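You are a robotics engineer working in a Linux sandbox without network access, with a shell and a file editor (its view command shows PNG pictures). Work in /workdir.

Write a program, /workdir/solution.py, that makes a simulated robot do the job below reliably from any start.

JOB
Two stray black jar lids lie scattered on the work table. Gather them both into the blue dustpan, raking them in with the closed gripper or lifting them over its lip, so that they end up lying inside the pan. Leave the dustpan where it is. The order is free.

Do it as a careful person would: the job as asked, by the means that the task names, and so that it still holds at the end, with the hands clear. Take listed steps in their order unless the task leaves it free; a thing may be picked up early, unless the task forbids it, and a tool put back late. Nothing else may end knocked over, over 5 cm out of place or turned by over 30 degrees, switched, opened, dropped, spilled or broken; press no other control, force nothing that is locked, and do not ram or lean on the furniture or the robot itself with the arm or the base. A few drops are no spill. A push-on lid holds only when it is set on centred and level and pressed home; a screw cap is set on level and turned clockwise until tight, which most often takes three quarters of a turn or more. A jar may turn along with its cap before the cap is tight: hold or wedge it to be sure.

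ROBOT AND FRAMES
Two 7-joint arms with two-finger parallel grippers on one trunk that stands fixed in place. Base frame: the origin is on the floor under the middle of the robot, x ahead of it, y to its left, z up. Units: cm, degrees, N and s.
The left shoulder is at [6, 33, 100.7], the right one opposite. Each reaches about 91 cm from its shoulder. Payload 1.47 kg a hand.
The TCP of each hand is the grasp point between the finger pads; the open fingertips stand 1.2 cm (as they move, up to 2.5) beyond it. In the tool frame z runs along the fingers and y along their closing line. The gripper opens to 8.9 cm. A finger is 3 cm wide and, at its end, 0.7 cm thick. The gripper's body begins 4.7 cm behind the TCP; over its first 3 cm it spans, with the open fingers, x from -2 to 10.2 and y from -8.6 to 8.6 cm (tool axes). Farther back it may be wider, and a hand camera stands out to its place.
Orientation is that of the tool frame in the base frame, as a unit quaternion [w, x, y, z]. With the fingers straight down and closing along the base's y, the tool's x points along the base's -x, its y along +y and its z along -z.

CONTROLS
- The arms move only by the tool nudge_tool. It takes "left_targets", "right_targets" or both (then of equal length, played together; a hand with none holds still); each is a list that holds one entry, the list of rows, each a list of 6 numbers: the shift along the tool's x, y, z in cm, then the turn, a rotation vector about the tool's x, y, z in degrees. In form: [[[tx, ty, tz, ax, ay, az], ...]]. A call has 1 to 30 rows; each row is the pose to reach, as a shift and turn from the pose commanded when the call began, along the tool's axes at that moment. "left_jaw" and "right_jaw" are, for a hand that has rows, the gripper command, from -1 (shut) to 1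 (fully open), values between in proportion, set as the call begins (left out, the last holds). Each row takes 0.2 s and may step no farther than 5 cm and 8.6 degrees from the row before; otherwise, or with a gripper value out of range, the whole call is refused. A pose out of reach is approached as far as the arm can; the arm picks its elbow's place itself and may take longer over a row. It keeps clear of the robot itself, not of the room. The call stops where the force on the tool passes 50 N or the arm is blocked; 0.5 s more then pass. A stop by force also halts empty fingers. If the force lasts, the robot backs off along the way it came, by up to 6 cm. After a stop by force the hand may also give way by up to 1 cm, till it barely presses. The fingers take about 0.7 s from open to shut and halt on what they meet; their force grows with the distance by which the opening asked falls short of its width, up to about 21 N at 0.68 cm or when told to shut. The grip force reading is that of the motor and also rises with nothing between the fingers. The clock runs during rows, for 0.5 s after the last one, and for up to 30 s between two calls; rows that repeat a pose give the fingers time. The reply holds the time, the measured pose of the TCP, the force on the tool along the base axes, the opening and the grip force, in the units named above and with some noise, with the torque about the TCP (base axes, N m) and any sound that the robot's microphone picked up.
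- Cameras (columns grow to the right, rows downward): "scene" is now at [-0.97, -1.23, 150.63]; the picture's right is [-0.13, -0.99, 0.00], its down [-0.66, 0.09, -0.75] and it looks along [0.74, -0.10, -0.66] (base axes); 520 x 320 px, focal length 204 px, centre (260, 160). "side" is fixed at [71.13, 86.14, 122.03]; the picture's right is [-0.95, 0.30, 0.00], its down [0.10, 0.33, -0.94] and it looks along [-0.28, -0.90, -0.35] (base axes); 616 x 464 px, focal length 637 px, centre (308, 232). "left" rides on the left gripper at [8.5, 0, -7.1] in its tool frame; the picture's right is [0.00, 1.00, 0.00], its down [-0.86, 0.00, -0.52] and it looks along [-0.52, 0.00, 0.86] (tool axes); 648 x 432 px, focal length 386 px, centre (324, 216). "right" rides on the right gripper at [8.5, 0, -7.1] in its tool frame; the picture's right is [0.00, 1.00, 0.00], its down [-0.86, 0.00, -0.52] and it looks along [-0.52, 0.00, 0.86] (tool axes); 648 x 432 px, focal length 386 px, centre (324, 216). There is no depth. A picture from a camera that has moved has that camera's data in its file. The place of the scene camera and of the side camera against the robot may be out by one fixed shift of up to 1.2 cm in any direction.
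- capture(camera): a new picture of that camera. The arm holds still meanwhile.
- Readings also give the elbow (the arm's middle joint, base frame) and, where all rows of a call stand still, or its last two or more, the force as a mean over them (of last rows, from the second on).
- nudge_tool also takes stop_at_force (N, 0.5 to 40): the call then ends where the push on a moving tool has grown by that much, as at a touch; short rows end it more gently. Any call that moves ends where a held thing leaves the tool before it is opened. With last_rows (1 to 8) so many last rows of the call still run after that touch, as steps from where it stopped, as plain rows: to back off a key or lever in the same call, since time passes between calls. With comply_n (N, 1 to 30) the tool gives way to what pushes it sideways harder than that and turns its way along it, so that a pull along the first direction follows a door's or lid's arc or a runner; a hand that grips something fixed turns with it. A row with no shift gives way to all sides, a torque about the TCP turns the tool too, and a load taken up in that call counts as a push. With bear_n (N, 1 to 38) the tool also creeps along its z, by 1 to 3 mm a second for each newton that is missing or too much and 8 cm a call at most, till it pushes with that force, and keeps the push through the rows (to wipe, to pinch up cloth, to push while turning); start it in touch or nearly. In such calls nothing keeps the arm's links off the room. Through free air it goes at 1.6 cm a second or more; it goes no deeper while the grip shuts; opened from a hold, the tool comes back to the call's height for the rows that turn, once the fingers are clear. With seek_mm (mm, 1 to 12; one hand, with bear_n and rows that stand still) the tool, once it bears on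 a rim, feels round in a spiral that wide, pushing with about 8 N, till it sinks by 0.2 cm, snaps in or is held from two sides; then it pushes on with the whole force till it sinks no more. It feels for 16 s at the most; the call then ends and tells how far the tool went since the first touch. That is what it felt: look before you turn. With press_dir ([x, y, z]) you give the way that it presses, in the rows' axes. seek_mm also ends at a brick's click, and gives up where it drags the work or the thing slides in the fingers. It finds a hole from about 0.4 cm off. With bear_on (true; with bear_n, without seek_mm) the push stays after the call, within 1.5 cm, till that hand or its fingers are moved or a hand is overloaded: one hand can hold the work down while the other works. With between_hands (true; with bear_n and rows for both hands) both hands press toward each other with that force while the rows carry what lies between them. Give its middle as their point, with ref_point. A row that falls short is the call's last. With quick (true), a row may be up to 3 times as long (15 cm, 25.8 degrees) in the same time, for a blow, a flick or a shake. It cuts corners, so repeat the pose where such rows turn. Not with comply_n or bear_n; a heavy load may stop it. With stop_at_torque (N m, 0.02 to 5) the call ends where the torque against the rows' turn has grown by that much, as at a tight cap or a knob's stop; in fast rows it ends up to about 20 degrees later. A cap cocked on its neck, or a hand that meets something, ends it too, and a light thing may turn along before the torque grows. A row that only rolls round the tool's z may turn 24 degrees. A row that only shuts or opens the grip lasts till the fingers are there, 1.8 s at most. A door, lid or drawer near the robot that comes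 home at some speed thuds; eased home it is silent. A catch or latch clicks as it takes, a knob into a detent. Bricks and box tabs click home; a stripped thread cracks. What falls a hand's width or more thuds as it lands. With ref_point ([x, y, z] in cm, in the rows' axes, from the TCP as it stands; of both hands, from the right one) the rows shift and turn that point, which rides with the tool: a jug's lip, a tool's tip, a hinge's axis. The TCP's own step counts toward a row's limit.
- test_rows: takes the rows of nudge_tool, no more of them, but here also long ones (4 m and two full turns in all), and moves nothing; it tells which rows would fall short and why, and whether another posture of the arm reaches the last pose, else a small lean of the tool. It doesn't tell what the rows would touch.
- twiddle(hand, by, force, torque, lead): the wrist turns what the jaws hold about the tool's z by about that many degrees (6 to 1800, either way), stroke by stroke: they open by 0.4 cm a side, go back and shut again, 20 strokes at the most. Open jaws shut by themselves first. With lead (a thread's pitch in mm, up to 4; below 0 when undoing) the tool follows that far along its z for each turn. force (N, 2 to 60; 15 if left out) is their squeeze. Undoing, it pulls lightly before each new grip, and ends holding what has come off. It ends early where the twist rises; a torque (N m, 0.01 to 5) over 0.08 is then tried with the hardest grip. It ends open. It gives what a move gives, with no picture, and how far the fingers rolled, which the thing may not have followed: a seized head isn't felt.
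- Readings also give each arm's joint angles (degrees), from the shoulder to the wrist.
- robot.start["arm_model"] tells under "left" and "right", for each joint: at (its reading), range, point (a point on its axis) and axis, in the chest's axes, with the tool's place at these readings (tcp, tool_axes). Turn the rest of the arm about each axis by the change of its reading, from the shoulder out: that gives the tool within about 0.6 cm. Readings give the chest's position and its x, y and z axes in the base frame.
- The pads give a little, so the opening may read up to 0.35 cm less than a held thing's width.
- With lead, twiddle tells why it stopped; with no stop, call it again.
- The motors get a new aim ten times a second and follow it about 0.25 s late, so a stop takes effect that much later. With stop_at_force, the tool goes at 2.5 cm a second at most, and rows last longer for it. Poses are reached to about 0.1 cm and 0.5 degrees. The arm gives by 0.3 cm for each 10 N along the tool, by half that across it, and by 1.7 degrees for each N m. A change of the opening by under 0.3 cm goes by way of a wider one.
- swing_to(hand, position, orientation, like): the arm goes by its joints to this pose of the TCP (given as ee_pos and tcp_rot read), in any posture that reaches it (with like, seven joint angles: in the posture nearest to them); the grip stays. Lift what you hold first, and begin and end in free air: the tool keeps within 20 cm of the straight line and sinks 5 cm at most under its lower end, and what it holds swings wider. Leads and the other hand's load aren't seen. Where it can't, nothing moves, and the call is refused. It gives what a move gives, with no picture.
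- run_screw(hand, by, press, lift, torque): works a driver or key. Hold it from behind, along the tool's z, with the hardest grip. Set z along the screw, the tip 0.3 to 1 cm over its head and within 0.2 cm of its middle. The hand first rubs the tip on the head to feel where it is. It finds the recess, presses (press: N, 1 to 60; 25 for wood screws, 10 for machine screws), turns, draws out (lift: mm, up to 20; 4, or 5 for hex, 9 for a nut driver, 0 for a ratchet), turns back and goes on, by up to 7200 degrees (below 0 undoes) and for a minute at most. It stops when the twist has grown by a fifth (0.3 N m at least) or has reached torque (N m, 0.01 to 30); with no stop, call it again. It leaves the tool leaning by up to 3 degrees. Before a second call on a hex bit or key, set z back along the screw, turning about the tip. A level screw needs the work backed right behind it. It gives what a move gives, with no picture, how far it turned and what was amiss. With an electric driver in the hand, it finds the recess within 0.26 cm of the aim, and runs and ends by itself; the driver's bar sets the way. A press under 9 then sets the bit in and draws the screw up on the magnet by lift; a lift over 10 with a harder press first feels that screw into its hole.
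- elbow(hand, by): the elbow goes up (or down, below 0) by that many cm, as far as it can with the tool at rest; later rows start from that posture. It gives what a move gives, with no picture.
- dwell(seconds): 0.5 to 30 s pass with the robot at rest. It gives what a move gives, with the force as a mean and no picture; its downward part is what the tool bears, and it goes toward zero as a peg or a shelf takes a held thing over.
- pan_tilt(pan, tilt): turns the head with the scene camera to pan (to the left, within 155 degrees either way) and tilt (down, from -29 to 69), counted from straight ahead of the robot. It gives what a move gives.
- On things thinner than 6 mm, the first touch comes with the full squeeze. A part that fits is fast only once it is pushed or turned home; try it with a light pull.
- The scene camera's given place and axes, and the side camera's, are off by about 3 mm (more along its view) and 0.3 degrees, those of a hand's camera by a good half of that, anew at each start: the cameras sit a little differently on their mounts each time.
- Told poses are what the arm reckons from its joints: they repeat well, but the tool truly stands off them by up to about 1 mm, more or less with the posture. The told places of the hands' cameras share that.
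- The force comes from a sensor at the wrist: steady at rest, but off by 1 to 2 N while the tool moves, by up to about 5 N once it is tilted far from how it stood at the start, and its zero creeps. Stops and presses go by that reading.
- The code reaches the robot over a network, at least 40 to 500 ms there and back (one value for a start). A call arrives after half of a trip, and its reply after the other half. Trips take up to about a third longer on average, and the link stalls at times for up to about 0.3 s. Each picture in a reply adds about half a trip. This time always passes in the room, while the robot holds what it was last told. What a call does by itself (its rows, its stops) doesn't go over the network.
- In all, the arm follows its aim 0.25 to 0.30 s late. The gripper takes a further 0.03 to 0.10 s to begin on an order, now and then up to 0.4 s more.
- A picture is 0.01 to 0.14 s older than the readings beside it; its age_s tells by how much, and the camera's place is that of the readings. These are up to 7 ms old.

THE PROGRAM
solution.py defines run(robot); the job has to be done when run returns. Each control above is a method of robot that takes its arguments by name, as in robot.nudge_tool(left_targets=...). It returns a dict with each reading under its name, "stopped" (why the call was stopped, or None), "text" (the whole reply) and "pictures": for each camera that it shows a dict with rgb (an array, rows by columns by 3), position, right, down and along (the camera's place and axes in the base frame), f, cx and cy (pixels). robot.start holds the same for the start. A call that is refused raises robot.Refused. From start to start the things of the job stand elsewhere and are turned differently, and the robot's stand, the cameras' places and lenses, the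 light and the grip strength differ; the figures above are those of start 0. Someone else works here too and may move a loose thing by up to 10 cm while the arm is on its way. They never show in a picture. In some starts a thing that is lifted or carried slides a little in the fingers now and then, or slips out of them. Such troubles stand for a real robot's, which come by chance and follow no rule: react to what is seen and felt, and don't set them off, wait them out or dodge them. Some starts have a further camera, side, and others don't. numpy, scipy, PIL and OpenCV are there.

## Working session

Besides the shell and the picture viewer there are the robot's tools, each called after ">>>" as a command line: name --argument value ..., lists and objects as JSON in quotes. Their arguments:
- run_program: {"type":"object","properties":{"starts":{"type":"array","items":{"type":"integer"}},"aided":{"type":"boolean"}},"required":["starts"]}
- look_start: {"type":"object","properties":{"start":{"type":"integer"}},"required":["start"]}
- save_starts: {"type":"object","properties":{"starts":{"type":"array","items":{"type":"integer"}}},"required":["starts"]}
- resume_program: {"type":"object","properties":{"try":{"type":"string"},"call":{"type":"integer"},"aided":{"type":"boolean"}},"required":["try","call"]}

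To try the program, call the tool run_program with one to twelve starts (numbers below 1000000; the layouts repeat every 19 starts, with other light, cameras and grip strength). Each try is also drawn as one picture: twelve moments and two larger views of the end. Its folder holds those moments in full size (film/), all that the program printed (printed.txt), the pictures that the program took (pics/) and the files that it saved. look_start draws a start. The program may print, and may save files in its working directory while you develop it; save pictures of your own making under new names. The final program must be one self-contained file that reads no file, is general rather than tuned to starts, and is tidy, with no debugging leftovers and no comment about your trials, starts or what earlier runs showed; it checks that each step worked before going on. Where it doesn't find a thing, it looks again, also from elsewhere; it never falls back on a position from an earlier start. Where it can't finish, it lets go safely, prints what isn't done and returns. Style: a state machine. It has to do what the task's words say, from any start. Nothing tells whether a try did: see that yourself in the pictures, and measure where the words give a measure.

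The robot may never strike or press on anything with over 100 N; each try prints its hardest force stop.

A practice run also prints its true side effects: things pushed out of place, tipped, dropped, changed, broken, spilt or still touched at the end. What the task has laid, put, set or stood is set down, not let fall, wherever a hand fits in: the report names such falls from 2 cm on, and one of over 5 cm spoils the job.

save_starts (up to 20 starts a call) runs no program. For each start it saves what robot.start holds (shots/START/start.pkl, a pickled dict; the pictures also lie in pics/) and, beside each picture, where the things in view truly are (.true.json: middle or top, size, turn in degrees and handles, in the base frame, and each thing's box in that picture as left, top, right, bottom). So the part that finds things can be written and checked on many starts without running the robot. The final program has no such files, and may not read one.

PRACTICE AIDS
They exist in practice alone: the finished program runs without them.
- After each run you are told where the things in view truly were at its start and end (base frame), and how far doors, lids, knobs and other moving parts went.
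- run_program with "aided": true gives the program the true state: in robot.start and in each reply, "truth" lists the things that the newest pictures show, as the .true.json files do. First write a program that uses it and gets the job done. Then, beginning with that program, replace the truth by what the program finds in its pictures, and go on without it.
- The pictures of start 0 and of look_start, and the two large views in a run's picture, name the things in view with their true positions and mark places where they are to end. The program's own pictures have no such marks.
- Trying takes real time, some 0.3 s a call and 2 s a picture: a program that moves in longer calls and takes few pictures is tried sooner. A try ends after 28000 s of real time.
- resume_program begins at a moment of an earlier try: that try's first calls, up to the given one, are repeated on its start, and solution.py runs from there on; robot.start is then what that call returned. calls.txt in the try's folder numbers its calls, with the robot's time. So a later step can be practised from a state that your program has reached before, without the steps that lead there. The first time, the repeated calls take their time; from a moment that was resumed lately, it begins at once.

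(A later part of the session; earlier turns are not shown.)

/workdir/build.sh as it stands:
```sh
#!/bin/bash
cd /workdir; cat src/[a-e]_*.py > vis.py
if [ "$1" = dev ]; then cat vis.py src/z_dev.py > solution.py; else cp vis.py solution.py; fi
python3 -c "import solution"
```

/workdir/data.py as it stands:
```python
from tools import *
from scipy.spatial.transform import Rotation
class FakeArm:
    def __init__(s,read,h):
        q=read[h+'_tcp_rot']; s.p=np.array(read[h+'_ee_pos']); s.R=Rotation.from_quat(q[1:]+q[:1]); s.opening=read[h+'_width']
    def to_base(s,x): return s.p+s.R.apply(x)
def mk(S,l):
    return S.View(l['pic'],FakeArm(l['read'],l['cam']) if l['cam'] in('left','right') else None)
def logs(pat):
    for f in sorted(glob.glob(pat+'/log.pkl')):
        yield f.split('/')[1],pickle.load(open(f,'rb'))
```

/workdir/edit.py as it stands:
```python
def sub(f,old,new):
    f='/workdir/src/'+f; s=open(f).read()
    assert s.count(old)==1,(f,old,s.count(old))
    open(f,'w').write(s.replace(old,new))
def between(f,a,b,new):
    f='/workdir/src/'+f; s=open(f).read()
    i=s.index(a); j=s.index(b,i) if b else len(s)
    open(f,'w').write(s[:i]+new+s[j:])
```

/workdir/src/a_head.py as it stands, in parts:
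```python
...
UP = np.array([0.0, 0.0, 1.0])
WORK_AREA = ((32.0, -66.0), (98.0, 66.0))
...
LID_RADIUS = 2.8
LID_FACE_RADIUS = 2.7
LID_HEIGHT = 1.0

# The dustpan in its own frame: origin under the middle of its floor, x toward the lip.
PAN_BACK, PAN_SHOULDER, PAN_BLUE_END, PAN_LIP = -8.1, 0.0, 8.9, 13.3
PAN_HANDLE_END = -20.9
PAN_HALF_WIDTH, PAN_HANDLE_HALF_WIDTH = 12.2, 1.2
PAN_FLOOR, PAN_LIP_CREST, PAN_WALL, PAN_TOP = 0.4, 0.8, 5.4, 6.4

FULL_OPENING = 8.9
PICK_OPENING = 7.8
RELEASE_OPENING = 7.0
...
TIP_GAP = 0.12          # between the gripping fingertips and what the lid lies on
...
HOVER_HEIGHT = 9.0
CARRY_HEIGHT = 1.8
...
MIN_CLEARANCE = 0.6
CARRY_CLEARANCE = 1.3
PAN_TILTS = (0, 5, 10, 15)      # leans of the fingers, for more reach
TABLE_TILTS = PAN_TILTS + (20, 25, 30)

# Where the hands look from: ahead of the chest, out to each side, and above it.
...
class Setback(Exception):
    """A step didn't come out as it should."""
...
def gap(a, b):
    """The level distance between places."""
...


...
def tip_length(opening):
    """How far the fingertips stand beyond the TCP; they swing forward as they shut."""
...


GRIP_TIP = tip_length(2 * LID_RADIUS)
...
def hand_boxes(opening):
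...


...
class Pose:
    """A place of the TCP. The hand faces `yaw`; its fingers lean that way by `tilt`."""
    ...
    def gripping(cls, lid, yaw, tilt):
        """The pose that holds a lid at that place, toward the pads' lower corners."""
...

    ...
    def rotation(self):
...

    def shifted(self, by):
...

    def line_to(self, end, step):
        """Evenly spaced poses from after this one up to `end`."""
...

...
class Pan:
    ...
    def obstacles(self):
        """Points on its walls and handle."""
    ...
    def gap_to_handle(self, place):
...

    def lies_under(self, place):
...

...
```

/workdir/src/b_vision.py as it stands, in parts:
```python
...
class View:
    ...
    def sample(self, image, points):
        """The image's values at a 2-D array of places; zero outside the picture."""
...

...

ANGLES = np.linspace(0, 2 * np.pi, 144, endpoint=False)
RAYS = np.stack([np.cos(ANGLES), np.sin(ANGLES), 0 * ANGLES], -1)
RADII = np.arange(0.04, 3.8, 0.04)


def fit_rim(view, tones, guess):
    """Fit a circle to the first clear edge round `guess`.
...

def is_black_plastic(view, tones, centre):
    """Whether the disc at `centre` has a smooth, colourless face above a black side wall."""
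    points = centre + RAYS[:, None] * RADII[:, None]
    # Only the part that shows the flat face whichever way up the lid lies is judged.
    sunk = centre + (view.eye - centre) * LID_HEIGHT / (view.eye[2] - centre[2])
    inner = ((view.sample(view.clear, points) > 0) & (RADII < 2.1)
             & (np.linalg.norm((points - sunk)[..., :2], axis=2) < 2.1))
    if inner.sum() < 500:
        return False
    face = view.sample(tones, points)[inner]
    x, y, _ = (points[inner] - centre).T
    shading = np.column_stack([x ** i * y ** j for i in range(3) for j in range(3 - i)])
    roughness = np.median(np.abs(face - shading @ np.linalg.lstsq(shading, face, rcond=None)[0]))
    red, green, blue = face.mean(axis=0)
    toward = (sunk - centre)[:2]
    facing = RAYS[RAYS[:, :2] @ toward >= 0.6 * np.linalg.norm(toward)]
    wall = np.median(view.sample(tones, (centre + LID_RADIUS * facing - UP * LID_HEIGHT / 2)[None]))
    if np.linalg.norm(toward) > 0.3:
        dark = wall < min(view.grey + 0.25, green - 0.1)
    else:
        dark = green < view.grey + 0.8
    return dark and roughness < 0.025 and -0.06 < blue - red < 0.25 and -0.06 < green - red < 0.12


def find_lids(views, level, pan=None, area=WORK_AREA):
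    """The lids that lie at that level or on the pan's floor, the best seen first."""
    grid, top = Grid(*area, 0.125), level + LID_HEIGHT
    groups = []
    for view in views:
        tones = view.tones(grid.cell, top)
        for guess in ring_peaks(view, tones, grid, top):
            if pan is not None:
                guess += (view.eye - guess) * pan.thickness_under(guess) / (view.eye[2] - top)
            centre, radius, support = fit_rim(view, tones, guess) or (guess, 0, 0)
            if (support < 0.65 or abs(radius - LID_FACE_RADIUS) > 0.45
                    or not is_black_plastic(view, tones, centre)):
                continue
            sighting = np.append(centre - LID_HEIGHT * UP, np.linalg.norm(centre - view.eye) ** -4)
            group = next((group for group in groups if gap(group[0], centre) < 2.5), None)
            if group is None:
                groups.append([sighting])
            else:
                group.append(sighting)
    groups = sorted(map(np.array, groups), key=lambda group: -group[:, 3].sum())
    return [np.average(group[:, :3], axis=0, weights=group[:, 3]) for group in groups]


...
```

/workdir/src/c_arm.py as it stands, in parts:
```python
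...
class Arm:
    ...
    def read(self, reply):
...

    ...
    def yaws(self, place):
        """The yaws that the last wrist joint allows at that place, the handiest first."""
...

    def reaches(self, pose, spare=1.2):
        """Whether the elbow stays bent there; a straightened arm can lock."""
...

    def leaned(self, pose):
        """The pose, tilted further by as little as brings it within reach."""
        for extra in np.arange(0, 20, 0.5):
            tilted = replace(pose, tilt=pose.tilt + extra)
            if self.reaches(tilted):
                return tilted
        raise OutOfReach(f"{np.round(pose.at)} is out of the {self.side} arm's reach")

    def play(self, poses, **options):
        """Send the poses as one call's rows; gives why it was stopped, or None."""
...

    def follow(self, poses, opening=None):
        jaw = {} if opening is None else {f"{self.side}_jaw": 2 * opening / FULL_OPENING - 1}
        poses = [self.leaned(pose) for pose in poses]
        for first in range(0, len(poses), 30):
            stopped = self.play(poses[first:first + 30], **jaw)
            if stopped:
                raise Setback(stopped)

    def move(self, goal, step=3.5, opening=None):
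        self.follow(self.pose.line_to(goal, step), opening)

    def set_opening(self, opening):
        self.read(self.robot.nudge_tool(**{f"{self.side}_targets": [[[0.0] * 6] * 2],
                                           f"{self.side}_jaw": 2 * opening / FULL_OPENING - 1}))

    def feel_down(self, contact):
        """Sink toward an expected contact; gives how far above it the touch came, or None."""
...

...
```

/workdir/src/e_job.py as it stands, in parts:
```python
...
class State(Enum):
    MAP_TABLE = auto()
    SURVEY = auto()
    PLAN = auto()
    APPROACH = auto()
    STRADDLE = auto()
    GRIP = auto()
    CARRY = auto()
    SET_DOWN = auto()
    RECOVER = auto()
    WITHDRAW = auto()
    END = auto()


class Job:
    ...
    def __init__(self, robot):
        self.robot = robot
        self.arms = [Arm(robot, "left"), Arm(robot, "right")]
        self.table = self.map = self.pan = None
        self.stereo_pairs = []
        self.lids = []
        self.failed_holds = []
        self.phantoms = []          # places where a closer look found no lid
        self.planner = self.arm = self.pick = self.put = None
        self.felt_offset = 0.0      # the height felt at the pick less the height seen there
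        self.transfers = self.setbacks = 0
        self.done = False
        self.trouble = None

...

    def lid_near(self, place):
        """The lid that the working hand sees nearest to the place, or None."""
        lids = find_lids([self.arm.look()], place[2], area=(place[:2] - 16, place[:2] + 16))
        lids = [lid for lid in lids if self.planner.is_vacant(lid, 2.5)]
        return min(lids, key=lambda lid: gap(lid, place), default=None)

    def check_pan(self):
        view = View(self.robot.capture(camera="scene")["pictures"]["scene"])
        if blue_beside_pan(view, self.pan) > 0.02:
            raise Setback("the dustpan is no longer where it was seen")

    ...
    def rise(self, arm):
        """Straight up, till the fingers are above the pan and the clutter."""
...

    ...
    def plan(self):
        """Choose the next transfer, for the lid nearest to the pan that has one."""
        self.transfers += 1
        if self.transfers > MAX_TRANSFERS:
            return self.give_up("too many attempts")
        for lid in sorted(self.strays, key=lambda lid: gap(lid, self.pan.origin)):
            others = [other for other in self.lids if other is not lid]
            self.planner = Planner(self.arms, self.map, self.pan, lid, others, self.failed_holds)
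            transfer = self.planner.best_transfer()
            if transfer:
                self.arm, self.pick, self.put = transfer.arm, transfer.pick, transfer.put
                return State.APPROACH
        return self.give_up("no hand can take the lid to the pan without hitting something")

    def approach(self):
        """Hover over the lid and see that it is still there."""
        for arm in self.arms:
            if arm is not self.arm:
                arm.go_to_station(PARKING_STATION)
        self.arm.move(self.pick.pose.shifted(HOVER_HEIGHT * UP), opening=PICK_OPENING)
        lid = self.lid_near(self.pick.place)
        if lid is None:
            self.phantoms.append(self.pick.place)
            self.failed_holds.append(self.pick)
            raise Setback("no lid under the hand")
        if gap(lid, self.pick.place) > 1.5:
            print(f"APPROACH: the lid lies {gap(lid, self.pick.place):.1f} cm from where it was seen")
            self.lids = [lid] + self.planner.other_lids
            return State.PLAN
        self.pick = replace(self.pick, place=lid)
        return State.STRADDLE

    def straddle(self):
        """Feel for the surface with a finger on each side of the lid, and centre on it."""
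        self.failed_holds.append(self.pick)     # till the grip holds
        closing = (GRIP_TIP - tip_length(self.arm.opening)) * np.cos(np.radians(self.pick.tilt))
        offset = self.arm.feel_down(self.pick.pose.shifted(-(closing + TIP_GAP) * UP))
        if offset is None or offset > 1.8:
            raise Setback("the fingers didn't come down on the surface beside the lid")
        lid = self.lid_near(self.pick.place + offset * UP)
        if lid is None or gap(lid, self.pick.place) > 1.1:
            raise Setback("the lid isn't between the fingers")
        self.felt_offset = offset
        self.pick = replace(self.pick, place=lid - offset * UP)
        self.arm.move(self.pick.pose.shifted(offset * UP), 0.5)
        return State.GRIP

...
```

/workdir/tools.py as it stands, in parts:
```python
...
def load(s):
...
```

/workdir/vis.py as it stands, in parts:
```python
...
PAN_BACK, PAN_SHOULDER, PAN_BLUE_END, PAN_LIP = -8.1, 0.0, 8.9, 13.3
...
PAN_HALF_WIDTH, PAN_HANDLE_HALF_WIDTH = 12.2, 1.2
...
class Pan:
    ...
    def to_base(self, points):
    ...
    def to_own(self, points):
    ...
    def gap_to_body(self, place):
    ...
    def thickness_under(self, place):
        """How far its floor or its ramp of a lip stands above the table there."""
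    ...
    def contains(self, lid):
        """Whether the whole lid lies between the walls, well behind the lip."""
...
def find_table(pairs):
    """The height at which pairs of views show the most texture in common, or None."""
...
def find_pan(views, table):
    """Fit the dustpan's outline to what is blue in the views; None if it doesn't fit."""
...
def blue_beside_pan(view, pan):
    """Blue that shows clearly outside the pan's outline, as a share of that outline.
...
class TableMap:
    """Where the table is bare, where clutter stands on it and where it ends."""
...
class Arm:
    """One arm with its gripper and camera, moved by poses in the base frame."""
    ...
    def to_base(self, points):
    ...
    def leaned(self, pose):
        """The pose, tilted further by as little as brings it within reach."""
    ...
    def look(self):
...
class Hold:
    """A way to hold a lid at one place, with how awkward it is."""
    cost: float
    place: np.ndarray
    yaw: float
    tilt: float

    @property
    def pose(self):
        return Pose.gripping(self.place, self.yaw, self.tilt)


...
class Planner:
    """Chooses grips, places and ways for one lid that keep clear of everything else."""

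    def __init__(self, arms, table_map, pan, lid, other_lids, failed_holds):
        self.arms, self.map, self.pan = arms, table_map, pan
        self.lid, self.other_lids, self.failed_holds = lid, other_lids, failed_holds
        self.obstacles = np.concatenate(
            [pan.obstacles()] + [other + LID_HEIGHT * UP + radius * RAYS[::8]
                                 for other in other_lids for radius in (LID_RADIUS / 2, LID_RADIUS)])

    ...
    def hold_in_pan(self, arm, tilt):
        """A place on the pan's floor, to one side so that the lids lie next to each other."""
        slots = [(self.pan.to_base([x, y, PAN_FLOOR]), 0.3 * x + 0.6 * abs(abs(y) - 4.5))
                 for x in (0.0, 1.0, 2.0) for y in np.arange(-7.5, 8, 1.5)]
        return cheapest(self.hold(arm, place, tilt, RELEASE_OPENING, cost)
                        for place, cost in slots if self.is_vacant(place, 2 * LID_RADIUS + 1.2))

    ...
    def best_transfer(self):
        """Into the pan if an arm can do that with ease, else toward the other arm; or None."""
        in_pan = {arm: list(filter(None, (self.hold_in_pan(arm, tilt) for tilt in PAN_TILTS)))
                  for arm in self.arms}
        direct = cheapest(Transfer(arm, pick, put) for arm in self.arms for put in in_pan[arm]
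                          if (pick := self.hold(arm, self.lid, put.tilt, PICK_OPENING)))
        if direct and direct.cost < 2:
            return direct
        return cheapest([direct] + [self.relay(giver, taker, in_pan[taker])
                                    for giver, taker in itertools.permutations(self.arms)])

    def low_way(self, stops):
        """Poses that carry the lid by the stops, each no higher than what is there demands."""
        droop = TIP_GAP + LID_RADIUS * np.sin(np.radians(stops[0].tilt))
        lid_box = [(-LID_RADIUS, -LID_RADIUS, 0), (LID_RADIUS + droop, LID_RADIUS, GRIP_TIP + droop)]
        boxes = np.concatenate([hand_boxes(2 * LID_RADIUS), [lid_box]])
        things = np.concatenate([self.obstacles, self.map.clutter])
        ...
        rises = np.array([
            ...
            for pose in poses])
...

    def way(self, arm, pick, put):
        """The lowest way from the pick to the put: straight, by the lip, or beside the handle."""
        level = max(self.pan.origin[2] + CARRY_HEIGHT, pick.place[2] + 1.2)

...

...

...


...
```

```bash
cd /workdir && python3 -c "
import pickle,numpy as np
R=pickle.load(open('cands.pkl','rb'))
T=[r for r in R if r['true']]
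for k in ('rad','sup','tw','br','gr','face','wall','wall2','rough'):
    print(k,np.percentile([r[k] for r in T],[0,0.5,2,50,98,99.5,100]).round(3))
print('face-wall2',np.percentile([r['face']-r['wall2'] for r in T if r['tw']>0.3],[0,0.5,2,50,98,100]).round(2))
for r in sorted(T,key=lambda r:-r['face'])[:8]: print(r['name'],r['i'],r['tag'],*[f'{k}={r[k]:.2f}' for k in ('tw','face','wall','wall2','sup')])
print([ (round(r['tw'],2),round(r['face'],2)) for r in sorted([r for r in T if r['tw']>1.0],key=lambda r:-r['face'])[:8]])
print([ (round(r['tw'],2),round(r['face'],2),round(r['wall2'],2)) for r in T if r['tw']<0.4])
def ok(r): return r['rough']<0.025 and -0.15<r['br']<0.25 and -0.08<r['gr']<0.12 and (r['wall2']<min(0.2,r['face']-0.1) or r['tw']<0.3) and r['face']<0.85
for r in sorted([r for r in R if not r['true'] and ok(r)],key=lambda r:-r['sup'])[:8]: print('F',r['name'],r['i'],r['tag'],r['c'].round(),*[f'{k}={r[k]:.2f}' for k in ('rad','tw','face','wall','wall2','sup')])
print(sum(not ok(r) for r in T))
"
```

```text
rad [2.527 2.571 2.613 2.744 2.818 2.828 2.887]
sup [0.576 0.757 0.828 0.965 1.    1.    1.   ]
tw [0.258 0.288 0.335 0.814 1.566 1.84  1.879]
br [-0.076 -0.032  0.053  0.098  0.13   0.146  0.161]
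gr [-0.022 -0.01   0.017  0.038  0.059  0.067  0.088]
face [0.168 0.185 0.218 0.655 1.151 1.201 1.244]
wall [-0.673 -0.588 -0.538 -0.327  0.009  0.133  0.338]
wall2 [-0.665 -0.591 -0.55  -0.346 -0.079 -0.043 -0.009]
rough [0.001 0.002 0.002 0.004 0.011 0.012 0.018]
face-wall2 [0.25 0.37 0.49 1.   1.46 1.58]
007_start40 16 straddle tw=1.28 face=1.24 wall=-0.21 wall2=-0.22 sup=1.00
007_start40 8 approach tw=1.49 face=1.23 wall=-0.21 wall2=-0.23 sup=0.99
007_start43 16 straddle tw=1.78 face=1.22 wall=-0.30 wall2=-0.32 sup=0.99
007_start49 16 straddle tw=1.83 face=1.20 wall=-0.27 wall2=-0.26 sup=1.00
006_start14 16 straddle tw=1.49 face=1.20 wall=-0.28 wall2=-0.28 sup=1.00
007_start42 16 straddle tw=1.57 face=1.19 wall=-0.24 wall2=-0.26 sup=0.99
006_start13 16 straddle tw=1.77 face=1.19 wall=-0.38 wall2=-0.40 sup=1.00
007_start45 16 straddle tw=1.81 face=1.18 wall=-0.33 wall2=-0.33 sup=1.00
[(np.float64(1.28), np.float32(1.24)), (np.float64(1.49), np.float32(1.23)), (np.float64(1.78), np.float32(1.22)), (np.float64(1.83), np.float32(1.2)), (np.float64(1.49), np.float32(1.2)), (np.float64(1.57), np.float32(1.19)), (np.float64(1.77), np.float32(1.19)), (np.float64(1.81), np.float32(1.18))]
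[(np.float64(0.37), np.float32(0.42), np.float32(-0.14)), (np.float64(0.33), np.float32(0.35), np.float32(-0.05)), (np.float64(0.39), np.float32(0.51), np.float32(-0.41)), (np.float64(0.28), np.float32(0.2), np.float32(-0.29)), (np.float64(0.32), np.float32(0.39), np.float32(-0.2)), (np.float64(0.32), np.float32(0.39), np.float32(-0.2)), (np.float64(0.35), np.float32(0.23), np.float32(-0.27)), (np.float64(0.35), np.float32(0.25), np.float32(-0.25)), (np.float64(0.35), np.float32(0.25), np.float32(-0.25)), (np.float64(0.4), np.float32(0.18), np.float32(-0.28)), (np.float64(0.37), np.float32(0.35), np.float32(-0.14)), (np.float64(0.37), np.float32(0.34), np.float32(-0.15)), (np.float64(0.34), np.float32(0.23), np.float32(-0.04)), (np.float64(0.33), np.float32(0.24), np.float32(-0.05)), (np.float64(0.34), np.float32(0.24), np.float32(-0.01)), (np.float64(0.26), np.float32(0.37), np.float32(-0.04)), (np.float64(0.27), np.float32(0.31), np.float32(-0.32)), (np.float64(0.34), np.float32(0.29), np.float32(-0.18)), (np.float64(0.33), np.float32(0.29), np.float32(-0.29)), (np.float64(0.34), np.float32(0.29), np.float32(-0.3)), (np.float64(0.39), np.float32(0.46), np.float32(-0.31)), (np.float64(0.27), np.float32(0.18), np.float32(-0.23)), (np.float64(0.32), np.float32(0.34), np.float32(-0.15)), (np.float64(0.31), np.float32(0.34), np.float32(-0.17)), (np.float64(0.31), np.float32(0.47), np.float32(-0.07)), (np.float64(0.33), np.float32(0.26), np.float32(-0.2)), (np.float64(0.33), np.float32(0.34), np.float32(-0.2))]
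F 007_start48 13 survey [52.  9. 83.] rad=2.27 tw=0.26 face=0.37 wall=0.40 wall2=0.31 sup=0.51
F 007_start48 6 survey [53.  9. 83.] rad=2.45 tw=0.26 face=0.35 wall=0.50 wall2=0.26 sup=0.46
F 007_start56 2 map_table [58.  9. 83.] rad=2.57 tw=0.36 face=0.29 wall=0.46 wall2=0.10 sup=0.42
F 007_start54 3 map_table [ 84. -52.  83.] rad=2.89 tw=1.10 face=0.84 wall=0.02 wall2=-0.34 sup=0.41
F 007_start48 4 map_table [52.  9. 83.] rad=2.30 tw=0.26 face=0.36 wall=0.41 wall2=0.31 sup=0.38
F 007_start46 2 map_table [58.  9. 83.] rad=2.72 tw=0.37 face=0.39 wall=0.48 wall2=0.19 sup=0.38
F 005_start9 26 survey [62. 29. 83.] rad=2.70 tw=0.55 face=0.32 wall=0.47 wall2=0.20 sup=0.36
132
```

```bash
cd /workdir && cat > e1.py <<'E'
from edit import *
between('b_vision.py','def is_black_plastic','def find_lids','''def is_black_plastic(view, tones, centre, radius):
    """Whether the disc at `centre` has a smooth, colourless face above a black side wall."""
    points = centre + RAYS[:, None] * RADII[:, None]
    # Only the part that shows the flat face whichever way up the lid lies is judged.
    sunk = centre + (view.eye - centre) * LID_HEIGHT / (view.eye[2] - centre[2])
    inner = (view.sample(view.clear, points) > 0) & (RADII < 2.1) & (gap(points, sunk) < 2.1)
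    if inner.sum() < 500:
        return False
    face = view.sample(tones, points)[inner]
    x, y, _ = (points[inner] - centre).T
    shading = np.column_stack([x ** i * y ** j for i in range(3) for j in range(3 - i)])
    roughness = np.median(np.abs(face - shading @ np.linalg.lstsq(shading, face, rcond=None)[0]))
    red, green, blue = face.mean(axis=0)
    facing = RAYS[RAYS @ (sunk - centre) >= 0.6 * gap(sunk, centre)]
    band = centre + facing * (radius + np.linspace(-0.25, 0.15, 5))[:, None, None]
    wall = np.median(view.sample(tones, band - UP * LID_HEIGHT / 2).mean(axis=2).min(axis=0))
    return (wall < min(view.grey + 0.2, green - 0.1) and roughness < 0.025
            and -0.15 < blue - red < 0.25 and -0.08 < green - red < 0.13)


''')
sub('b_vision.py','def find_lids(views, level, pan=None, area=WORK_AREA):','def find_lids(views, level, pan=None, area=WORK_AREA, least_rim=CLEAR_RIM):')
sub('b_vision.py','support < 0.65','support < least_rim')
sub('b_vision.py','is_black_plastic(view, tones, centre)):','is_black_plastic(view, tones, centre, radius)):')
sub('b_vision.py','''ANGLES = np.linspace(0, 2 * np.pi, 144, endpoint=False)
RAYS = np.stack([np.cos(ANGLES), np.sin(ANGLES), 0 * ANGLES], -1)
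RADII = np.arange(0.04, 3.8, 0.04)


''','')
sub('a_head.py','''LID_HEIGHT = 1.0
''','''LID_HEIGHT = 1.0

# The polar raster on which a lid's rim is sought, and the share of the rim that has to show.
ANGLES = np.linspace(0, 2 * np.pi, 144, endpoint=False)
RAYS = np.stack([np.cos(ANGLES), np.sin(ANGLES), np.zeros_like(ANGLES)], -1)
RADII = np.arange(0.04, 3.8, 0.04)
CLEAR_RIM, SHADED_RIM = 0.7, 0.45
''')
sub('e_job.py','''    def lid_near(self, place):
        """The lid that the working hand sees nearest to the place, or None."""
        lids = find_lids([self.arm.look()], place[2], area=(place[:2] - 16, place[:2] + 16))
''','''    def lid_near(self, place, least_rim):
        """The lid that the working hand sees nearest to the place, or None."""
        area = (place[:2] - 16, place[:2] + 16)
        lids = find_lids([self.arm.look()], place[2], area=area, least_rim=least_rim)
''')
sub('e_job.py','self.lid_near(self.pick.place)\n','self.lid_near(self.pick.place, CLEAR_RIM)\n')
sub('e_job.py','self.lid_near(self.pick.place + offset * UP)','self.lid_near(self.pick.place + offset * UP, SHADED_RIM)')
E
python3 e1.py && ./build.sh dev && cat t4.py
```

```text
from data import *
import vis as S,sys
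ims=[];lab=[]
for name,L in logs(sys.argv[1]):
    v=[mk(S,l) for l in L[:6]]
    pairs=list(zip(v[:2],v[4:]))+list(zip(v[2:4],v[4:]))
    z=S.find_table(pairs[2:]); g=S.Grid(*S.WORK_AREA,0.5)
    pan=S.find_pan(v[4:],z); lids=S.find_lids(v[4:],z,pan); M=S.TableMap(pairs,z,pan,lids)
    m=np.fmax.reduce([S.flatness(p,g,z) for p in pairs])
    im=cv2.applyColorMap((np.clip(np.nan_to_num(m),0,1)*255).astype(np.uint8),cv2.COLORMAP_VIRIDIS)[...,::-1].copy(); im[np.isnan(m)]=0
    im=cv2.resize(im,None,fx=2,fy=2,interpolation=0)
    px=lambda p:(int((p[1]+66)*4),int((p[0]-32)*4))
    for p in M.clutter: cv2.circle(im,px(p),1,(255,0,0),-1)
    for p in pan.obstacles(): cv2.circle(im,px(p),1,(255,255,255),-1)
    for p,r in M.free_spots: cv2.circle(im,px(p),2 if r>7 else 1,(0,0,255),-1)
    for p in lids: cv2.circle(im,px(p),11,(255,255,255),1)
    ims.append(im);lab.append(f'{name} {z:.2f}')
sheet(ims,'a',min(3,len(ims)),None,lab)
```

```bash
cd /workdir && cat > t7.py <<'E'
from data import *
import vis as S,sys,time,collections
from vis import *
class Rb: pass
def one(f):
    name=f.split('/')[1]; L=pickle.load(open(f,'rb')); n=int(name.split('start')[1])
    rb=Rb(); rb.start=load(n%19)[0]; arms=[Arm(rb,'left'),Arm(rb,'right')]
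    v=[mk(S,l) for l in L[:6]]
    pairs=list(zip(v[:2],v[4:]))+list(zip(v[2:4],v[4:]))
    z=find_table(pairs[2:]); pan=find_pan(v[4:],z); lids=find_lids(v[4:],z,pan); M=TableMap(pairs,z,pan,lids)
    rng=np.random.default_rng(n); res=collections.Counter(); bad=[]
    far=max(lids,key=lambda l:l[0])
    jars=far+np.array([[12.1,2.8,0],[13,-5.7,0],[16.4,-1,0],[16.8,-9.9,0],[17.2,5.1,0]])
    for k in range(14):
        a=rng.uniform(0,6.28); d=rng.uniform(5,10)*np.array([np.cos(a),np.sin(a),0])
        ls=[l.copy() for l in lids]; p=pan; what=k%3
        if what<2: ls[what]+=d
        else: p=Pan(pan.origin+d,pan.yaw+rng.uniform(-10,10))
        if gap(ls[0],ls[1])<6 or any(p.gap_to_body(l)<3 for l in ls) or any(gap(jars,l).min()<6 for l in ls): continue
        steps=0; ok=True
        while ok and not all(p.contains(l) for l in ls):
            ok=False
            for l in sorted([l for l in ls if not p.contains(l)],key=lambda l:gap(l,p.origin)):
                o=[x for x in ls if x is not l]; P=Planner(arms,M,p,l,o,[]); t=P.best_transfer()
                if t:
                    try: [t.arm.leaned(q) for q in P.way(t.arm,t.pick,t.put)]
                    except OutOfReach as e: bad.append(('way',str(e)))
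                    ls=o+[t.put.place]; ok=True; break
            steps+=1
            if steps>7: ok=False
        res[(ok,steps)]+=1
        if not ok: bad.append((what,d.round()[:2].tolist(),p.origin.round()[:2].tolist(),round(p.yaw),[l.round()[:2].tolist() for l in ls],steps))
    return name,dict(res),bad
if __name__=='__main__':
    from multiprocessing import Pool
    for r in Pool(2).imap(one,sorted(glob.glob('runs/00[67]*/log.pkl'))): print(*r,flush=True)
E
time python3 t7.py
```

```text
006_start1 {(True, 3): 10, (True, 2): 2} []
006_start13 {(True, 3): 8, (True, 4): 4, (True, 2): 1} []
006_start14 {(True, 3): 7, (True, 2): 1, (False, 3): 2, (True, 4): 1} [(2, [8.0, 3.0], [79.0, 18.0], 275, [[78.0, -23.0], [75.0, 18.0]], 3), (2, [6.0, -1.0], [78.0, 14.0], 269, [[78.0, -23.0], [74.0, 14.0]], 3)]
006_start3 {(True, 3): 10, (True, 4): 3, (True, 2): 1} []
006_start6 {(True, 3): 12, (True, 2): 2} []
006_start9 {(True, 4): 6, (True, 2): 1, (True, 3): 2, (False, 3): 1} [(2, [7.0, -4.0], [77.0, 12.0], 82, [[78.0, -18.0], [73.0, 14.0]], 3)]
007_start38 {(True, 3): 10, (True, 2): 3} []
007_start40 {(True, 3): 5, (True, 2): 8} []
007_start42 {(True, 4): 3, (True, 3): 9, (False, 3): 1} [(0, [5.0, 7.0], [70.0, 21.0], 90, [[72.0, -5.0], [66.0, 22.0]], 3)]
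007_start43 {(True, 2): 7, (True, 3): 3} []
007_start45 {(True, 2): 10, (True, 3): 2} []
007_start46 {(True, 3): 7, (True, 2): 7} []
007_start48 {(True, 2): 13, (True, 3): 1} []
007_start49 {(True, 3): 5, (True, 2): 4} []
007_start50 {(True, 3): 5, (True, 2): 9} []
007_start53 {(True, 4): 1, (True, 2): 1, (True, 3): 11} []
007_start54 {(True, 3): 11, (True, 2): 1} []
007_start56 {(True, 2): 7, (True, 3): 5} []
real	3m53.872s
user	7m30.835s
sys	0m2.861s
```

```bash
cd /workdir && cat > t8.py <<'E'
from data import *
import vis as S,sys,collections
from vis import *
R=collections.defaultdict(list)
for name,L in logs('runs/007*'):
    v=[mk(S,l) for l in L[4:6]]; pan=find_pan(v,82.0)
    for l in L:
        if l['cam']!='scene' or l['tag'] not in('grip','carry'): continue
        w=mk(S,l)
        for dist in (0,3,5,8,10):
            for a in np.arange(0,6.28,0.785) if dist else [0]:
                R[(l['tag'],dist)].append(blue_beside_pan(w,Pan(pan.origin+dist*np.array([np.cos(a),np.sin(a),0]),pan.yaw)))
for k in sorted(R): print(k,len(R[k]),'noticed',np.mean(np.array(R[k])>0.02).round(2),np.mean(np.array(R[k])>0.008).round(2),'max',np.max(R[k]).round(3))
E
time python3 t8.py
```

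```text
('carry', 0) 46 noticed 0.0 0.0 max 0.0
('carry', 3) 368 noticed 0.23 0.48 max 0.061
('carry', 5) 368 noticed 0.87 0.98 max 0.179
('carry', 8) 368 noticed 1.0 1.0 max 0.383
('carry', 10) 368 noticed 1.0 1.0 max 0.504
('grip', 0) 31 noticed 0.0 0.0 max 0.0
('grip', 3) 248 noticed 0.14 0.38 max 0.064
('grip', 5) 248 noticed 0.7 0.83 max 0.181
('grip', 8) 248 noticed 0.88 0.9 max 0.351
('grip', 10) 248 noticed 0.9 0.92 max 0.452
real	0m18.970s
user	0m18.663s
sys	0m0.468s
```

```bash
cd /workdir && cat > scenes.py <<'E'
from data import *
import vis as S,os
from vis import *
class Rb: pass
def scene(f):
    name=f.split('/')[1]; n=int(name.split('start')[1]); c=f'/tmp/scene_{name}.pkl'
    rb=Rb(); rb.start=load(n%19)[0]; arms=[Arm(rb,'left'),Arm(rb,'right')]
    if not os.path.exists(c):
        L=pickle.load(open(f,'rb')); v=[mk(S,l) for l in L[:6]]
        pairs=list(zip(v[:2],v[4:]))+list(zip(v[2:4],v[4:]))
        z=find_table(pairs[2:]); pan=find_pan(v[4:],z); lids=find_lids(v[4:],z,pan); M=TableMap(pairs,z,pan,lids)
        pickle.dump((z,pan,lids,M),open(c,'wb'))
    return (name,arms)+pickle.load(open(c,'rb'))
def solve(arms,M,p,ls,limit=6):
    out=[]
    while not all(p.contains(l) for l in ls):
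        for l in sorted([l for l in ls if not p.contains(l)],key=lambda l:gap(l,p.origin)):
            o=[x for x in ls if x is not l]; P=Planner(arms,M,p,l,o,[]); t=P.best_transfer()
            if t: break
        else: return None
        out.append((t,P.way(t.arm,t.pick,t.put),o)); ls=o+[t.put.place]
        if len(out)>limit: return None
    return out
E
cat > t9.py <<'E'
from scenes import *
import sys
def one(f):
    name,arms,z,pan,lids,M=scene(f); rng=np.random.default_rng(0); n=0; bad=[]; onwall=0; L=0
    for t,way,o in solve(arms,M,pan,lids):
        for q in way:
            x,y,_=pan.to_own(q.at)+np.append(rng.normal(0,0.8,2),0); n+=1
            if abs(y)<PAN_HALF_WIDTH and abs(x-PAN_BACK)<3: onwall+=1; x=PAN_BACK+np.sign(x-PAN_BACK)*rng.uniform(3.1,6)
            l=pan.to_base([x,y,0]); l[2]+=pan.thickness_under(l)
            if pan.contains(l) or any(gap(l,k)<5.6 for k in o): continue
            if not Planner(arms,M,pan,l,o,[]).best_transfer(): bad.append(l[:2].round().astype(int).tolist())
    return name,int(name.split('start')[1])%19,pan.origin[:2].round(),round(pan.yaw),n,'wall',onwall,'bad',len(bad),bad
if __name__=='__main__':
    from multiprocessing import Pool
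    for r in Pool(2).imap(one,sorted(glob.glob('runs/00[67]*/log.pkl'))): print(*r,flush=True)
E
time python3 t9.py
```

```text
006_start1 1 [69. 25.] 278 46 wall 0 bad 0 []
006_start13 13 [69. 23.] 279 40 wall 0 bad 0 []
006_start14 14 [72. 15.] 270 41 wall 0 bad 0 []
006_start3 3 [65. 30.] 89 56 wall 7 bad 9 [[72, 9], [72, 10], [71, 16], [71, 18], [71, 16], [60, 16], [59, 17], [59, 17], [61, 19]]
006_start6 6 [58. 25.] 88 49 wall 5 bad 6 [[51, 13], [51, 13], [62, 5], [65, 11], [63, 12], [62, 11]]
006_start9 9 [70. 16.] 81 56 wall 5 bad 14 [[67, -9], [68, -8], [67, -6], [68, -5], [69, 0], [70, 1], [69, 4], [70, 4], [70, 4], [66, -9], [62, 4], [63, 4], [61, 6], [61, 4]]
007_start38 0 [58. 29.] 274 44 wall 0 bad 0 []
007_start40 2 [63. 19.] 88 50 wall 5 bad 5 [[67, -2], [67, 0], [68, 7], [67, 7], [54, 8]]
007_start42 4 [70. 21.] 90 45 wall 7 bad 13 [[69, -5], [69, -3], [70, -2], [70, 0], [70, 3], [70, 6], [70, 7], [71, 8], [72, 7], [73, 8], [64, 10], [64, 8], [65, 8]]
007_start43 5 [67. 20.] 270 38 wall 0 bad 0 []
007_start45 7 [66. 21.] 275 40 wall 0 bad 0 []
007_start46 8 [67. 20.] 270 38 wall 0 bad 0 []
007_start48 10 [62. 20.] 270 38 wall 0 bad 0 []
007_start49 11 [68. 18.] 260 39 wall 0 bad 0 []
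007_start50 12 [67. 20.] 270 38 wall 0 bad 0 []
007_start53 15 [67. 25.] 270 40 wall 0 bad 0 []
007_start54 16 [67. 25.] 270 40 wall 0 bad 0 []
007_start56 18 [67. 20.] 270 38 wall 0 bad 0 []
real	3m32.190s
user	6m40.153s
sys	0m2.346s
```

```bash
cd /workdir && cp -r src src_v1 && cat > src/d_plan.py <<'E'


# ---------------------------------------------------------------- planning

@dataclass(frozen=True)
class Hold:
    """A way to hold a lid at one place, with how awkward it is."""
    cost: float
    place: np.ndarray
    yaw: float
    tilt: float

    @property
    def pose(self):
        return Pose.gripping(self.place, self.yaw, self.tilt)

    def pressing(self, touch):
        """The pose with the shut fingertips on the lid's top, `touch` off its middle."""
        pose = Pose(self.place + LID_HEIGHT * UP, self.yaw, self.tilt)
        return pose.shifted(pose.rotation.apply([*touch, 0]) * (1, 1, 0)
                            - pose.rotation.apply(tip_length(0) * UP))


@dataclass(frozen=True)
class Transfer:
    """A lid's move by one arm: a lift or, where a `touch` is given, a drag over the table."""
    arm: Arm
    pick: Hold
    put: Hold
    touch: tuple = None

    @property
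    def cost(self):
        return self.pick.cost + self.put.cost + 0.1 * self.pick.tilt


def cheapest(options):
    possible = (option for option in options if option and option.cost < np.inf)
    return min(possible, key=lambda option: option.cost, default=None)


class Planner:
    """Chooses grips, places and ways for one lid that keep clear of everything else."""

    def __init__(self, arms, table_map, pan, lid, other_lids, failed_holds):
        self.arms, self.map, self.pan = arms, table_map, pan
        self.lid, self.other_lids, self.failed_holds = lid, other_lids, failed_holds
        tops = [other + LID_HEIGHT * UP + radius * RAYS[::8]
                for other in other_lids for radius in (LID_RADIUS / 2, LID_RADIUS)]
        self.obstacles = np.concatenate([pan.obstacles()] + tops)
        self.open_spots = [(place, room) for place, room in table_map.free_spots
                           if gap(place, lid) > 3 and self.is_vacant(place, 2 * LID_RADIUS + 4)
                           and pan.gap_to_body(place) > 7 and pan.gap_to_handle(place) > 5]

    def is_vacant(self, place, spacing):
        return all(gap(place, other) > spacing for other in self.other_lids)

    def crowding(self, pose, boxes):
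        """The cost of what stands near the hand; endless where the hand doesn't fit."""
        clearance = pose.clearance(boxes, self.obstacles)
        if clearance < MIN_CLEARANCE:
            return np.inf
        return 2 * (max(0, 2.0 - clearance) ** 2
                    + max(0, 1.5 - pose.clearance(boxes, self.map.clutter)) ** 2)

    def misgiving(self, place, yaw):
        """The cost of trying again what has failed."""
        return 3 * sum(gap(failed.place, place) < 2 and abs(failed.yaw - yaw) < 20
                       for failed in self.failed_holds)

    def hold(self, arm, place, tilt, opening, cost=0.0):
        """The best yaw for a grip at that place, or None if none is in reach and clear."""
        if self.pan.gap_to_handle(place) < LID_RADIUS + 0.8:
            return None
        boxes, options = hand_boxes(opening), []
        for rank, yaw in enumerate(arm.yaws(place)):
            pose = Pose.gripping(place, yaw, tilt)
            if not arm.can_work_at(pose):
                break
            finger = pose.rotation.apply([0, opening / 2, 0])
            ledge = max(self.pan.thickness_under(place + side * finger) for side in (-1, 0, 1))
            ledge -= self.pan.thickness_under(place)
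            trouble = self.crowding(pose, boxes) + 4 * ledge + self.misgiving(place, yaw)
            options.append(Hold(cost + 0.1 * rank + trouble, place, yaw, tilt))
            if not trouble:
                break
        return cheapest(options)

    def table_pick(self, arm, place):
        """The most upright grip that this arm has there, or None."""
        picks = (self.hold(arm, place, tilt, PICK_OPENING) for tilt in ALL_TILTS)
        return next(filter(None, picks), None)

    def hold_in_pan(self, arm, tilt):
        """A place on the pan's floor, to one side so that the lids lie next to each other."""
        slots = [(self.pan.to_base([x, y, PAN_FLOOR]), 0.3 * x + 0.6 * abs(abs(y) - 4.5))
                 for x in (0.0, 1.0, 2.0) for y in np.arange(-7.5, 8, 1.5)]
        return cheapest(self.hold(arm, place, tilt, RELEASE_OPENING, cost)
                        for place, cost in slots if self.is_vacant(place, 2 * LID_RADIUS + 1.2))

    def relay(self, giver, taker, onward):
        """A lift to bare table, from where the taker can go on to one of `onward`."""
        pick = self.table_pick(giver, self.lid)
        if pick is None:
            return None
        options = []
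        for (place, room), final in itertools.product(self.open_spots, onward):
            take = self.hold(taker, place, final.tilt, PICK_OPENING)
            if take:
                cost = (2 + Transfer(taker, take, final).cost + 0.04 * gap(place, self.lid)
                        + 0.4 * max(0, 7 - room))
                options.append(self.hold(giver, place, pick.tilt, RELEASE_OPENING, cost))
        put = cheapest(options)
        return put and Transfer(giver, pick, put)

    def lift(self, tilts):
        """Into the pan if an arm can do that with ease, else toward the other arm; or None."""
        in_pan = {arm: list(filter(None, (self.hold_in_pan(arm, tilt) for tilt in tilts)))
                  for arm in self.arms}
        direct = cheapest(Transfer(arm, pick, put) for arm in self.arms for put in in_pan[arm]
                          if (pick := self.hold(arm, self.lid, put.tilt, PICK_OPENING)))
        if direct and direct.cost < 2:
            return direct
        return cheapest([direct] + [self.relay(giver, taker, in_pan[taker])
                                    for giver, taker in itertools.permutations(self.arms)])

    def slides_freely(self, goal):
        """Whether the lid, slid straight to the goal, closes in on nothing."""
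        def room(place):
            return min([self.pan.gap_to_body(place), gap(self.map.clutter, place).min(initial=10)]
                       + [gap(place, other) - LID_RADIUS for other in self.other_lids])

        needed = min(room(self.lid) - 0.1, LID_RADIUS + 1)
        return all(room(place) > needed for place in np.linspace(self.lid, goal, 10))

    def drags_to(self, goal):
        """The ways to drag the lid to the goal, each with its cost."""
        boxes = hand_boxes(0.0)
        for arm, tilt, touch in itertools.product(self.arms, SLIGHT_TILTS, DRAG_TOUCHES):
            for rank, yaw in enumerate(arm.yaws((self.lid + goal) / 2)[::2]):
                pick, put = Hold(0, self.lid, yaw, tilt), Hold(0, goal, yaw, tilt)
                start, end = pick.pressing(touch), put.pressing(touch)
                if not (arm.can_work_at(start) and arm.can_work_at(end)):
                    break
                if self.crowding(start, boxes) < np.inf:
                    poses = [start.shifted(3 * UP), start] + start.line_to(end, 2.0)
                    cost = (max(self.crowding(pose, boxes) for pose in poses) + 0.2 * rank
                            + 0.5 * np.hypot(*touch) + self.misgiving(self.lid, yaw))
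                    yield Transfer(arm, replace(pick, cost=cost), put, touch)

    def drag(self):
        """A drag to a nearby spot where the lid is easy to grip, or None."""
        if self.pan.lies_under(self.lid):
            return None
        spots = sorted((place for place, room in self.open_spots if room > 5),
                       key=lambda place: gap(place, self.lid))
        goals = []
        for place in itertools.takewhile(lambda place: gap(place, self.lid) < 24, spots):
            if all(gap(place, goal) > 6 for goal in goals) and self.slides_freely(place):
                pick = cheapest(self.table_pick(arm, place) for arm in self.arms)
                if pick and pick.cost < 0.3 and pick.tilt in SLIGHT_TILTS:
                    goals.append(place)
            if len(goals) == 4:
                break
        return cheapest(replace(drag, put=replace(drag.put, cost=0.05 * gap(goal, self.lid)))
                        for goal in goals for drag in self.drags_to(goal))

    def best_transfer(self):
        """A lift, unless the lid is so hemmed in that it is better dragged clear; or None."""
        pick = cheapest(self.table_pick(arm, self.lid) for arm in self.arms)
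        if pick is None or pick.cost > 3:
            drag = self.drag()
            if drag and (pick is None or drag.pick.cost < pick.cost):
                return drag
        return self.lift(SLIGHT_TILTS) or self.lift(ALL_TILTS)

    def low_way(self, stops):
        """Poses that carry the lid by the stops, each no higher than what is there demands."""
        droop = TIP_GAP + LID_RADIUS * np.sin(np.radians(stops[0].tilt))
        load = [(-LID_RADIUS, -LID_RADIUS, 0), (LID_RADIUS + droop, LID_RADIUS, GRIP_TIP + droop)]
        boxes = np.concatenate([hand_boxes(2 * LID_RADIUS), [load]])
        things = np.concatenate([self.obstacles, self.map.clutter])
        poses = stops[:1] + [pose for a, b in zip(stops, stops[1:]) for pose in a.line_to(b, 2.0)]
        rises = np.array([
            next((rise + 0.5 for rise in np.arange(7.0, -0.1, -0.5)
                  if pose.shifted(rise * UP).clearance(boxes, things) < CARRY_CLEARANCE), 0.0)
            for pose in poses])
        # The arm cuts corners: rise a pose early, sink a pose late, and both on a slope.
        apart = np.abs(np.subtract.outer(np.arange(len(poses)), np.arange(len(poses))))
        rises = np.max(rises - 2.5 * np.maximum(apart - 1, 0), axis=1)
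        return [pose.shifted(rise * UP) for pose, rise in zip(poses, rises)]

    def way(self, arm, pick, put):
        """The lowest way from the pick to the put: straight, by the lip, or beside the handle."""
        level = max(self.pan.origin[2] + CARRY_HEIGHT, pick.place[2] + 1.2)

        def carried(place, yaw):
            return Pose.gripping(np.append(place[:2], level), yaw, pick.tilt)

        def gate(x, y):
            place = self.pan.to_base([x, y, 0])
            part = gap(place, pick.place) / (gap(place, pick.place) + gap(place, put.place))
            return carried(place, pick.yaw + part * (put.yaw - pick.yaw))

        def effort(pose):
            over_handle = self.pan.gap_to_handle(pose.at) < LID_RADIUS
            return 1.5 + pose.at[2] - start.at[2] + 4 * over_handle

        start, end = carried(pick.place, pick.yaw), carried(put.place, put.yaw)
        routes = [[]]
        if self.pan.lies_under(put.place):
            routes.append([gate(PAN_LIP + LID_RADIUS, self.pan.to_own(put.place)[1])])
            for lane in (-6.5, 6.5):
                beside = [gate(x, lane) for x in (PAN_HANDLE_END - 4, PAN_BACK - 2)]
                routes += [beside, beside[1:]]
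        ways = [self.low_way([start, *gates, end]) for gates in routes
                if all(arm.reaches(replace(pose, tilt=pose.tilt + 3)) for pose in gates)]
        return min(ways, key=lambda way: sum(map(effort, way)))
E
cat > e2.py <<'E'
from edit import *
sub('a_head.py','''PAN_TILTS = (0, 5, 10, 15)      # leans of the fingers, for more reach
TABLE_TILTS = PAN_TILTS + (20, 25, 30)
''','''SLIGHT_TILTS = (0, 5, 10, 15)   # leans of the fingers, for more reach
ALL_TILTS = SLIGHT_TILTS + (20, 25, 30)
DRAG_FORCE = 6.0
DRAG_TOUCHES = ((0, 0), (1.8, 0), (-1.8, 0), (0, 2), (0, -2), (3.5, 0), (-3.5, 0))  # tool x, y
''')
sub('c_arm.py','''    def leaned(self, pose):''','''    def can_work_at(self, pose):
        """Whether it reaches the pose and the air above it with some length to spare."""
        hover = Pose(pose.at + HOVER_HEIGHT * UP, pose.yaw, pose.tilt + 8)
        return self.reaches(pose, spare=1.7) and self.reaches(hover, spare=1.7)

    def leaned(self, pose):''')
sub('c_arm.py','''    def follow(self, poses, opening=None):
        jaw = {} if opening is None else {f"{self.side}_jaw": 2 * opening / FULL_OPENING - 1}
        poses = [self.leaned(pose) for pose in poses]
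        for first in range(0, len(poses), 30):
            stopped = self.play(poses[first:first + 30], **jaw)
''','''    def jaw(self, opening):
        return {} if opening is None else {f"{self.side}_jaw": 2 * opening / FULL_OPENING - 1}

    def follow(self, poses, **options):
        poses = [self.leaned(pose) for pose in poses]
        for first in range(0, len(poses), 30):
            stopped = self.play(poses[first:first + 30], **options)
''')
sub('c_arm.py','self.follow(self.pose.line_to(goal, step), opening)','self.follow(self.pose.line_to(goal, step), **self.jaw(opening))')
sub('c_arm.py','''        self.read(self.robot.nudge_tool(**{f"{self.side}_targets": [[[0.0] * 6] * 2],
                                           f"{self.side}_jaw": 2 * opening / FULL_OPENING - 1}))
''','''        standstill = {f"{self.side}_targets": [[[0.0] * 6] * 2]}
        self.read(self.robot.nudge_tool(**standstill, **self.jaw(opening)))
''')
sub('e_job.py','    STRADDLE = auto()\n','    DRAG = auto()\n    STRADDLE = auto()\n')
sub('e_job.py','self.planner = self.arm = self.pick = self.put = None','self.planner = self.arm = self.pick = self.put = self.touch = None')
sub('e_job.py','''                self.arm, self.pick, self.put = transfer.arm, transfer.pick, transfer.put
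''','''                self.arm, self.touch = transfer.arm, transfer.touch
                self.pick, self.put = transfer.pick, transfer.put
''')
sub('e_job.py','''        return State.STRADDLE

''','''        return State.STRADDLE if self.touch is None else State.DRAG

    def drag(self):
        """Bear on a hemmed-in lid with the shut fingertips and slide it into the open."""
        self.failed_holds.append(self.pick)     # the next survey tells whether the lid has left
        self.arm.set_opening(0.0)
        start = self.pick.pressing(self.touch)
        self.arm.move(start.shifted((HOVER_HEIGHT - LID_HEIGHT) * UP))
        self.check_pan()
        offset = self.arm.feel_down(start)
        if offset is None or offset > 1.0:
            raise Setback("the fingertips didn't come down on the lid")
        here = self.arm.pose
        self.arm.follow(here.line_to(here.shifted(self.put.place - self.pick.place), 0.8),
                        bear_n=DRAG_FORCE)
        self.rise(self.arm)
        return State.SURVEY

''')
sub('e_job.py','self.pan) > 0.02','self.pan) > 0.01')
E
python3 e2.py && ./build.sh dev && cat > t9.py <<'E'
from scenes import *
import sys,time
def one(f):
    name,arms,z,pan,lids,M=scene(f); rng=np.random.default_rng(0); n=0; bad=[]; onwall=0; D=[]; T=0
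    for t,way,o in solve(arms,M,pan,lids):
        for q in way:
            x,y,_=pan.to_own(q.at)+np.append(rng.normal(0,0.8,2),0); n+=1
            if abs(y)<PAN_HALF_WIDTH and abs(x-PAN_BACK)<3: onwall+=1; x=PAN_BACK+np.sign(x-PAN_BACK)*rng.uniform(3.1,6)
            l=pan.to_base([x,y,0]); l[2]+=pan.thickness_under(l)
            if pan.contains(l) or any(gap(l,k)<5.6 for k in o): continue
            t0=time.process_time(); b=Planner(arms,M,pan,l,o,[]).best_transfer(); T=max(T,time.process_time()-t0)
            I=lambda p:p[:2].round().astype(int).tolist()
            if not b: bad.append(I(l))
            elif b.touch: D.append((I(l),I(b.put.place),b.arm.side[0],b.touch,b.pick.tilt,round(float(b.cost),1)))
    return name,int(name.split('start')[1])%19,pan.origin[:2].round(),round(pan.yaw),n,'cpu',round(T,1),'bad',len(bad),bad,'drags',len(D),D[::3]
if __name__=='__main__':
    from multiprocessing import Pool
    for r in Pool(2).imap(one,[f'runs/{n}/log.pkl' for n in('006_start3','006_start6','006_start9','007_start40','007_start42')]): print(*r,flush=True)
E
time python3 t9.py
```

```text
006_start3 3 [65. 30.] 89 56 cpu 1.6 bad 0 [] drags 12 [([71, 6], [68, 2], 'l', (0, -2), 5, 2.0), ([71, 12], [70, 2], 'l', (0, 0), 5, 2.5), ([71, 18], [70, 2], 'l', (0, 0), 5, 2.7), ([60, 16], [59, 8], 'l', (0, 0), 0, 0.4)]
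006_start6 6 [58. 25.] 88 50 cpu 3.5 bad 0 [] drags 10 [([52, 11], [52, -8], 'l', (0, 0), 0, 1.1), ([64, 5], [65, 2], 'r', (0, 0), 0, 0.3), ([63, 12], [71, 8], 'l', (0, 0), 0, 0.6), ([63, 11], [71, 8], 'l', (0, 0), 0, 0.4)]
006_start9 9 [70. 16.] 81 60 cpu 1.6 bad 0 [] drags 6 [([61, 5], [64, -14], 'r', (0, 0), 10, 2.2), ([63, 4], [64, -14], 'r', (1.8, 0), 0, 2.4)]
007_start40 2 [63. 19.] 88 50 cpu 3.1 bad 0 [] drags 10 [([67, -2], [70, -4], 'r', (0, 0), 0, 0.5), ([69, 5], [65, -9], 'l', (0, 0), 5, 2.6), ([55, 6], [59, -12], 'r', (0, 0), 5, 1.5), ([55, 6], [59, -12], 'r', (0, 0), 5, 1.4)]
007_start42 4 [70. 21.] 90 48 cpu 1.3 bad 0 [] drags 8 [([63, 7], [64, 3], 'l', (0, 0), 0, 0.2), ([66, 9], [64, 3], 'l', (0, 0), 5, 1.8), ([63, 8], [64, 3], 'l', (0, 0), 0, 0.7)]
real	1m33.040s
user	2m57.991s
sys	0m0.116s
```

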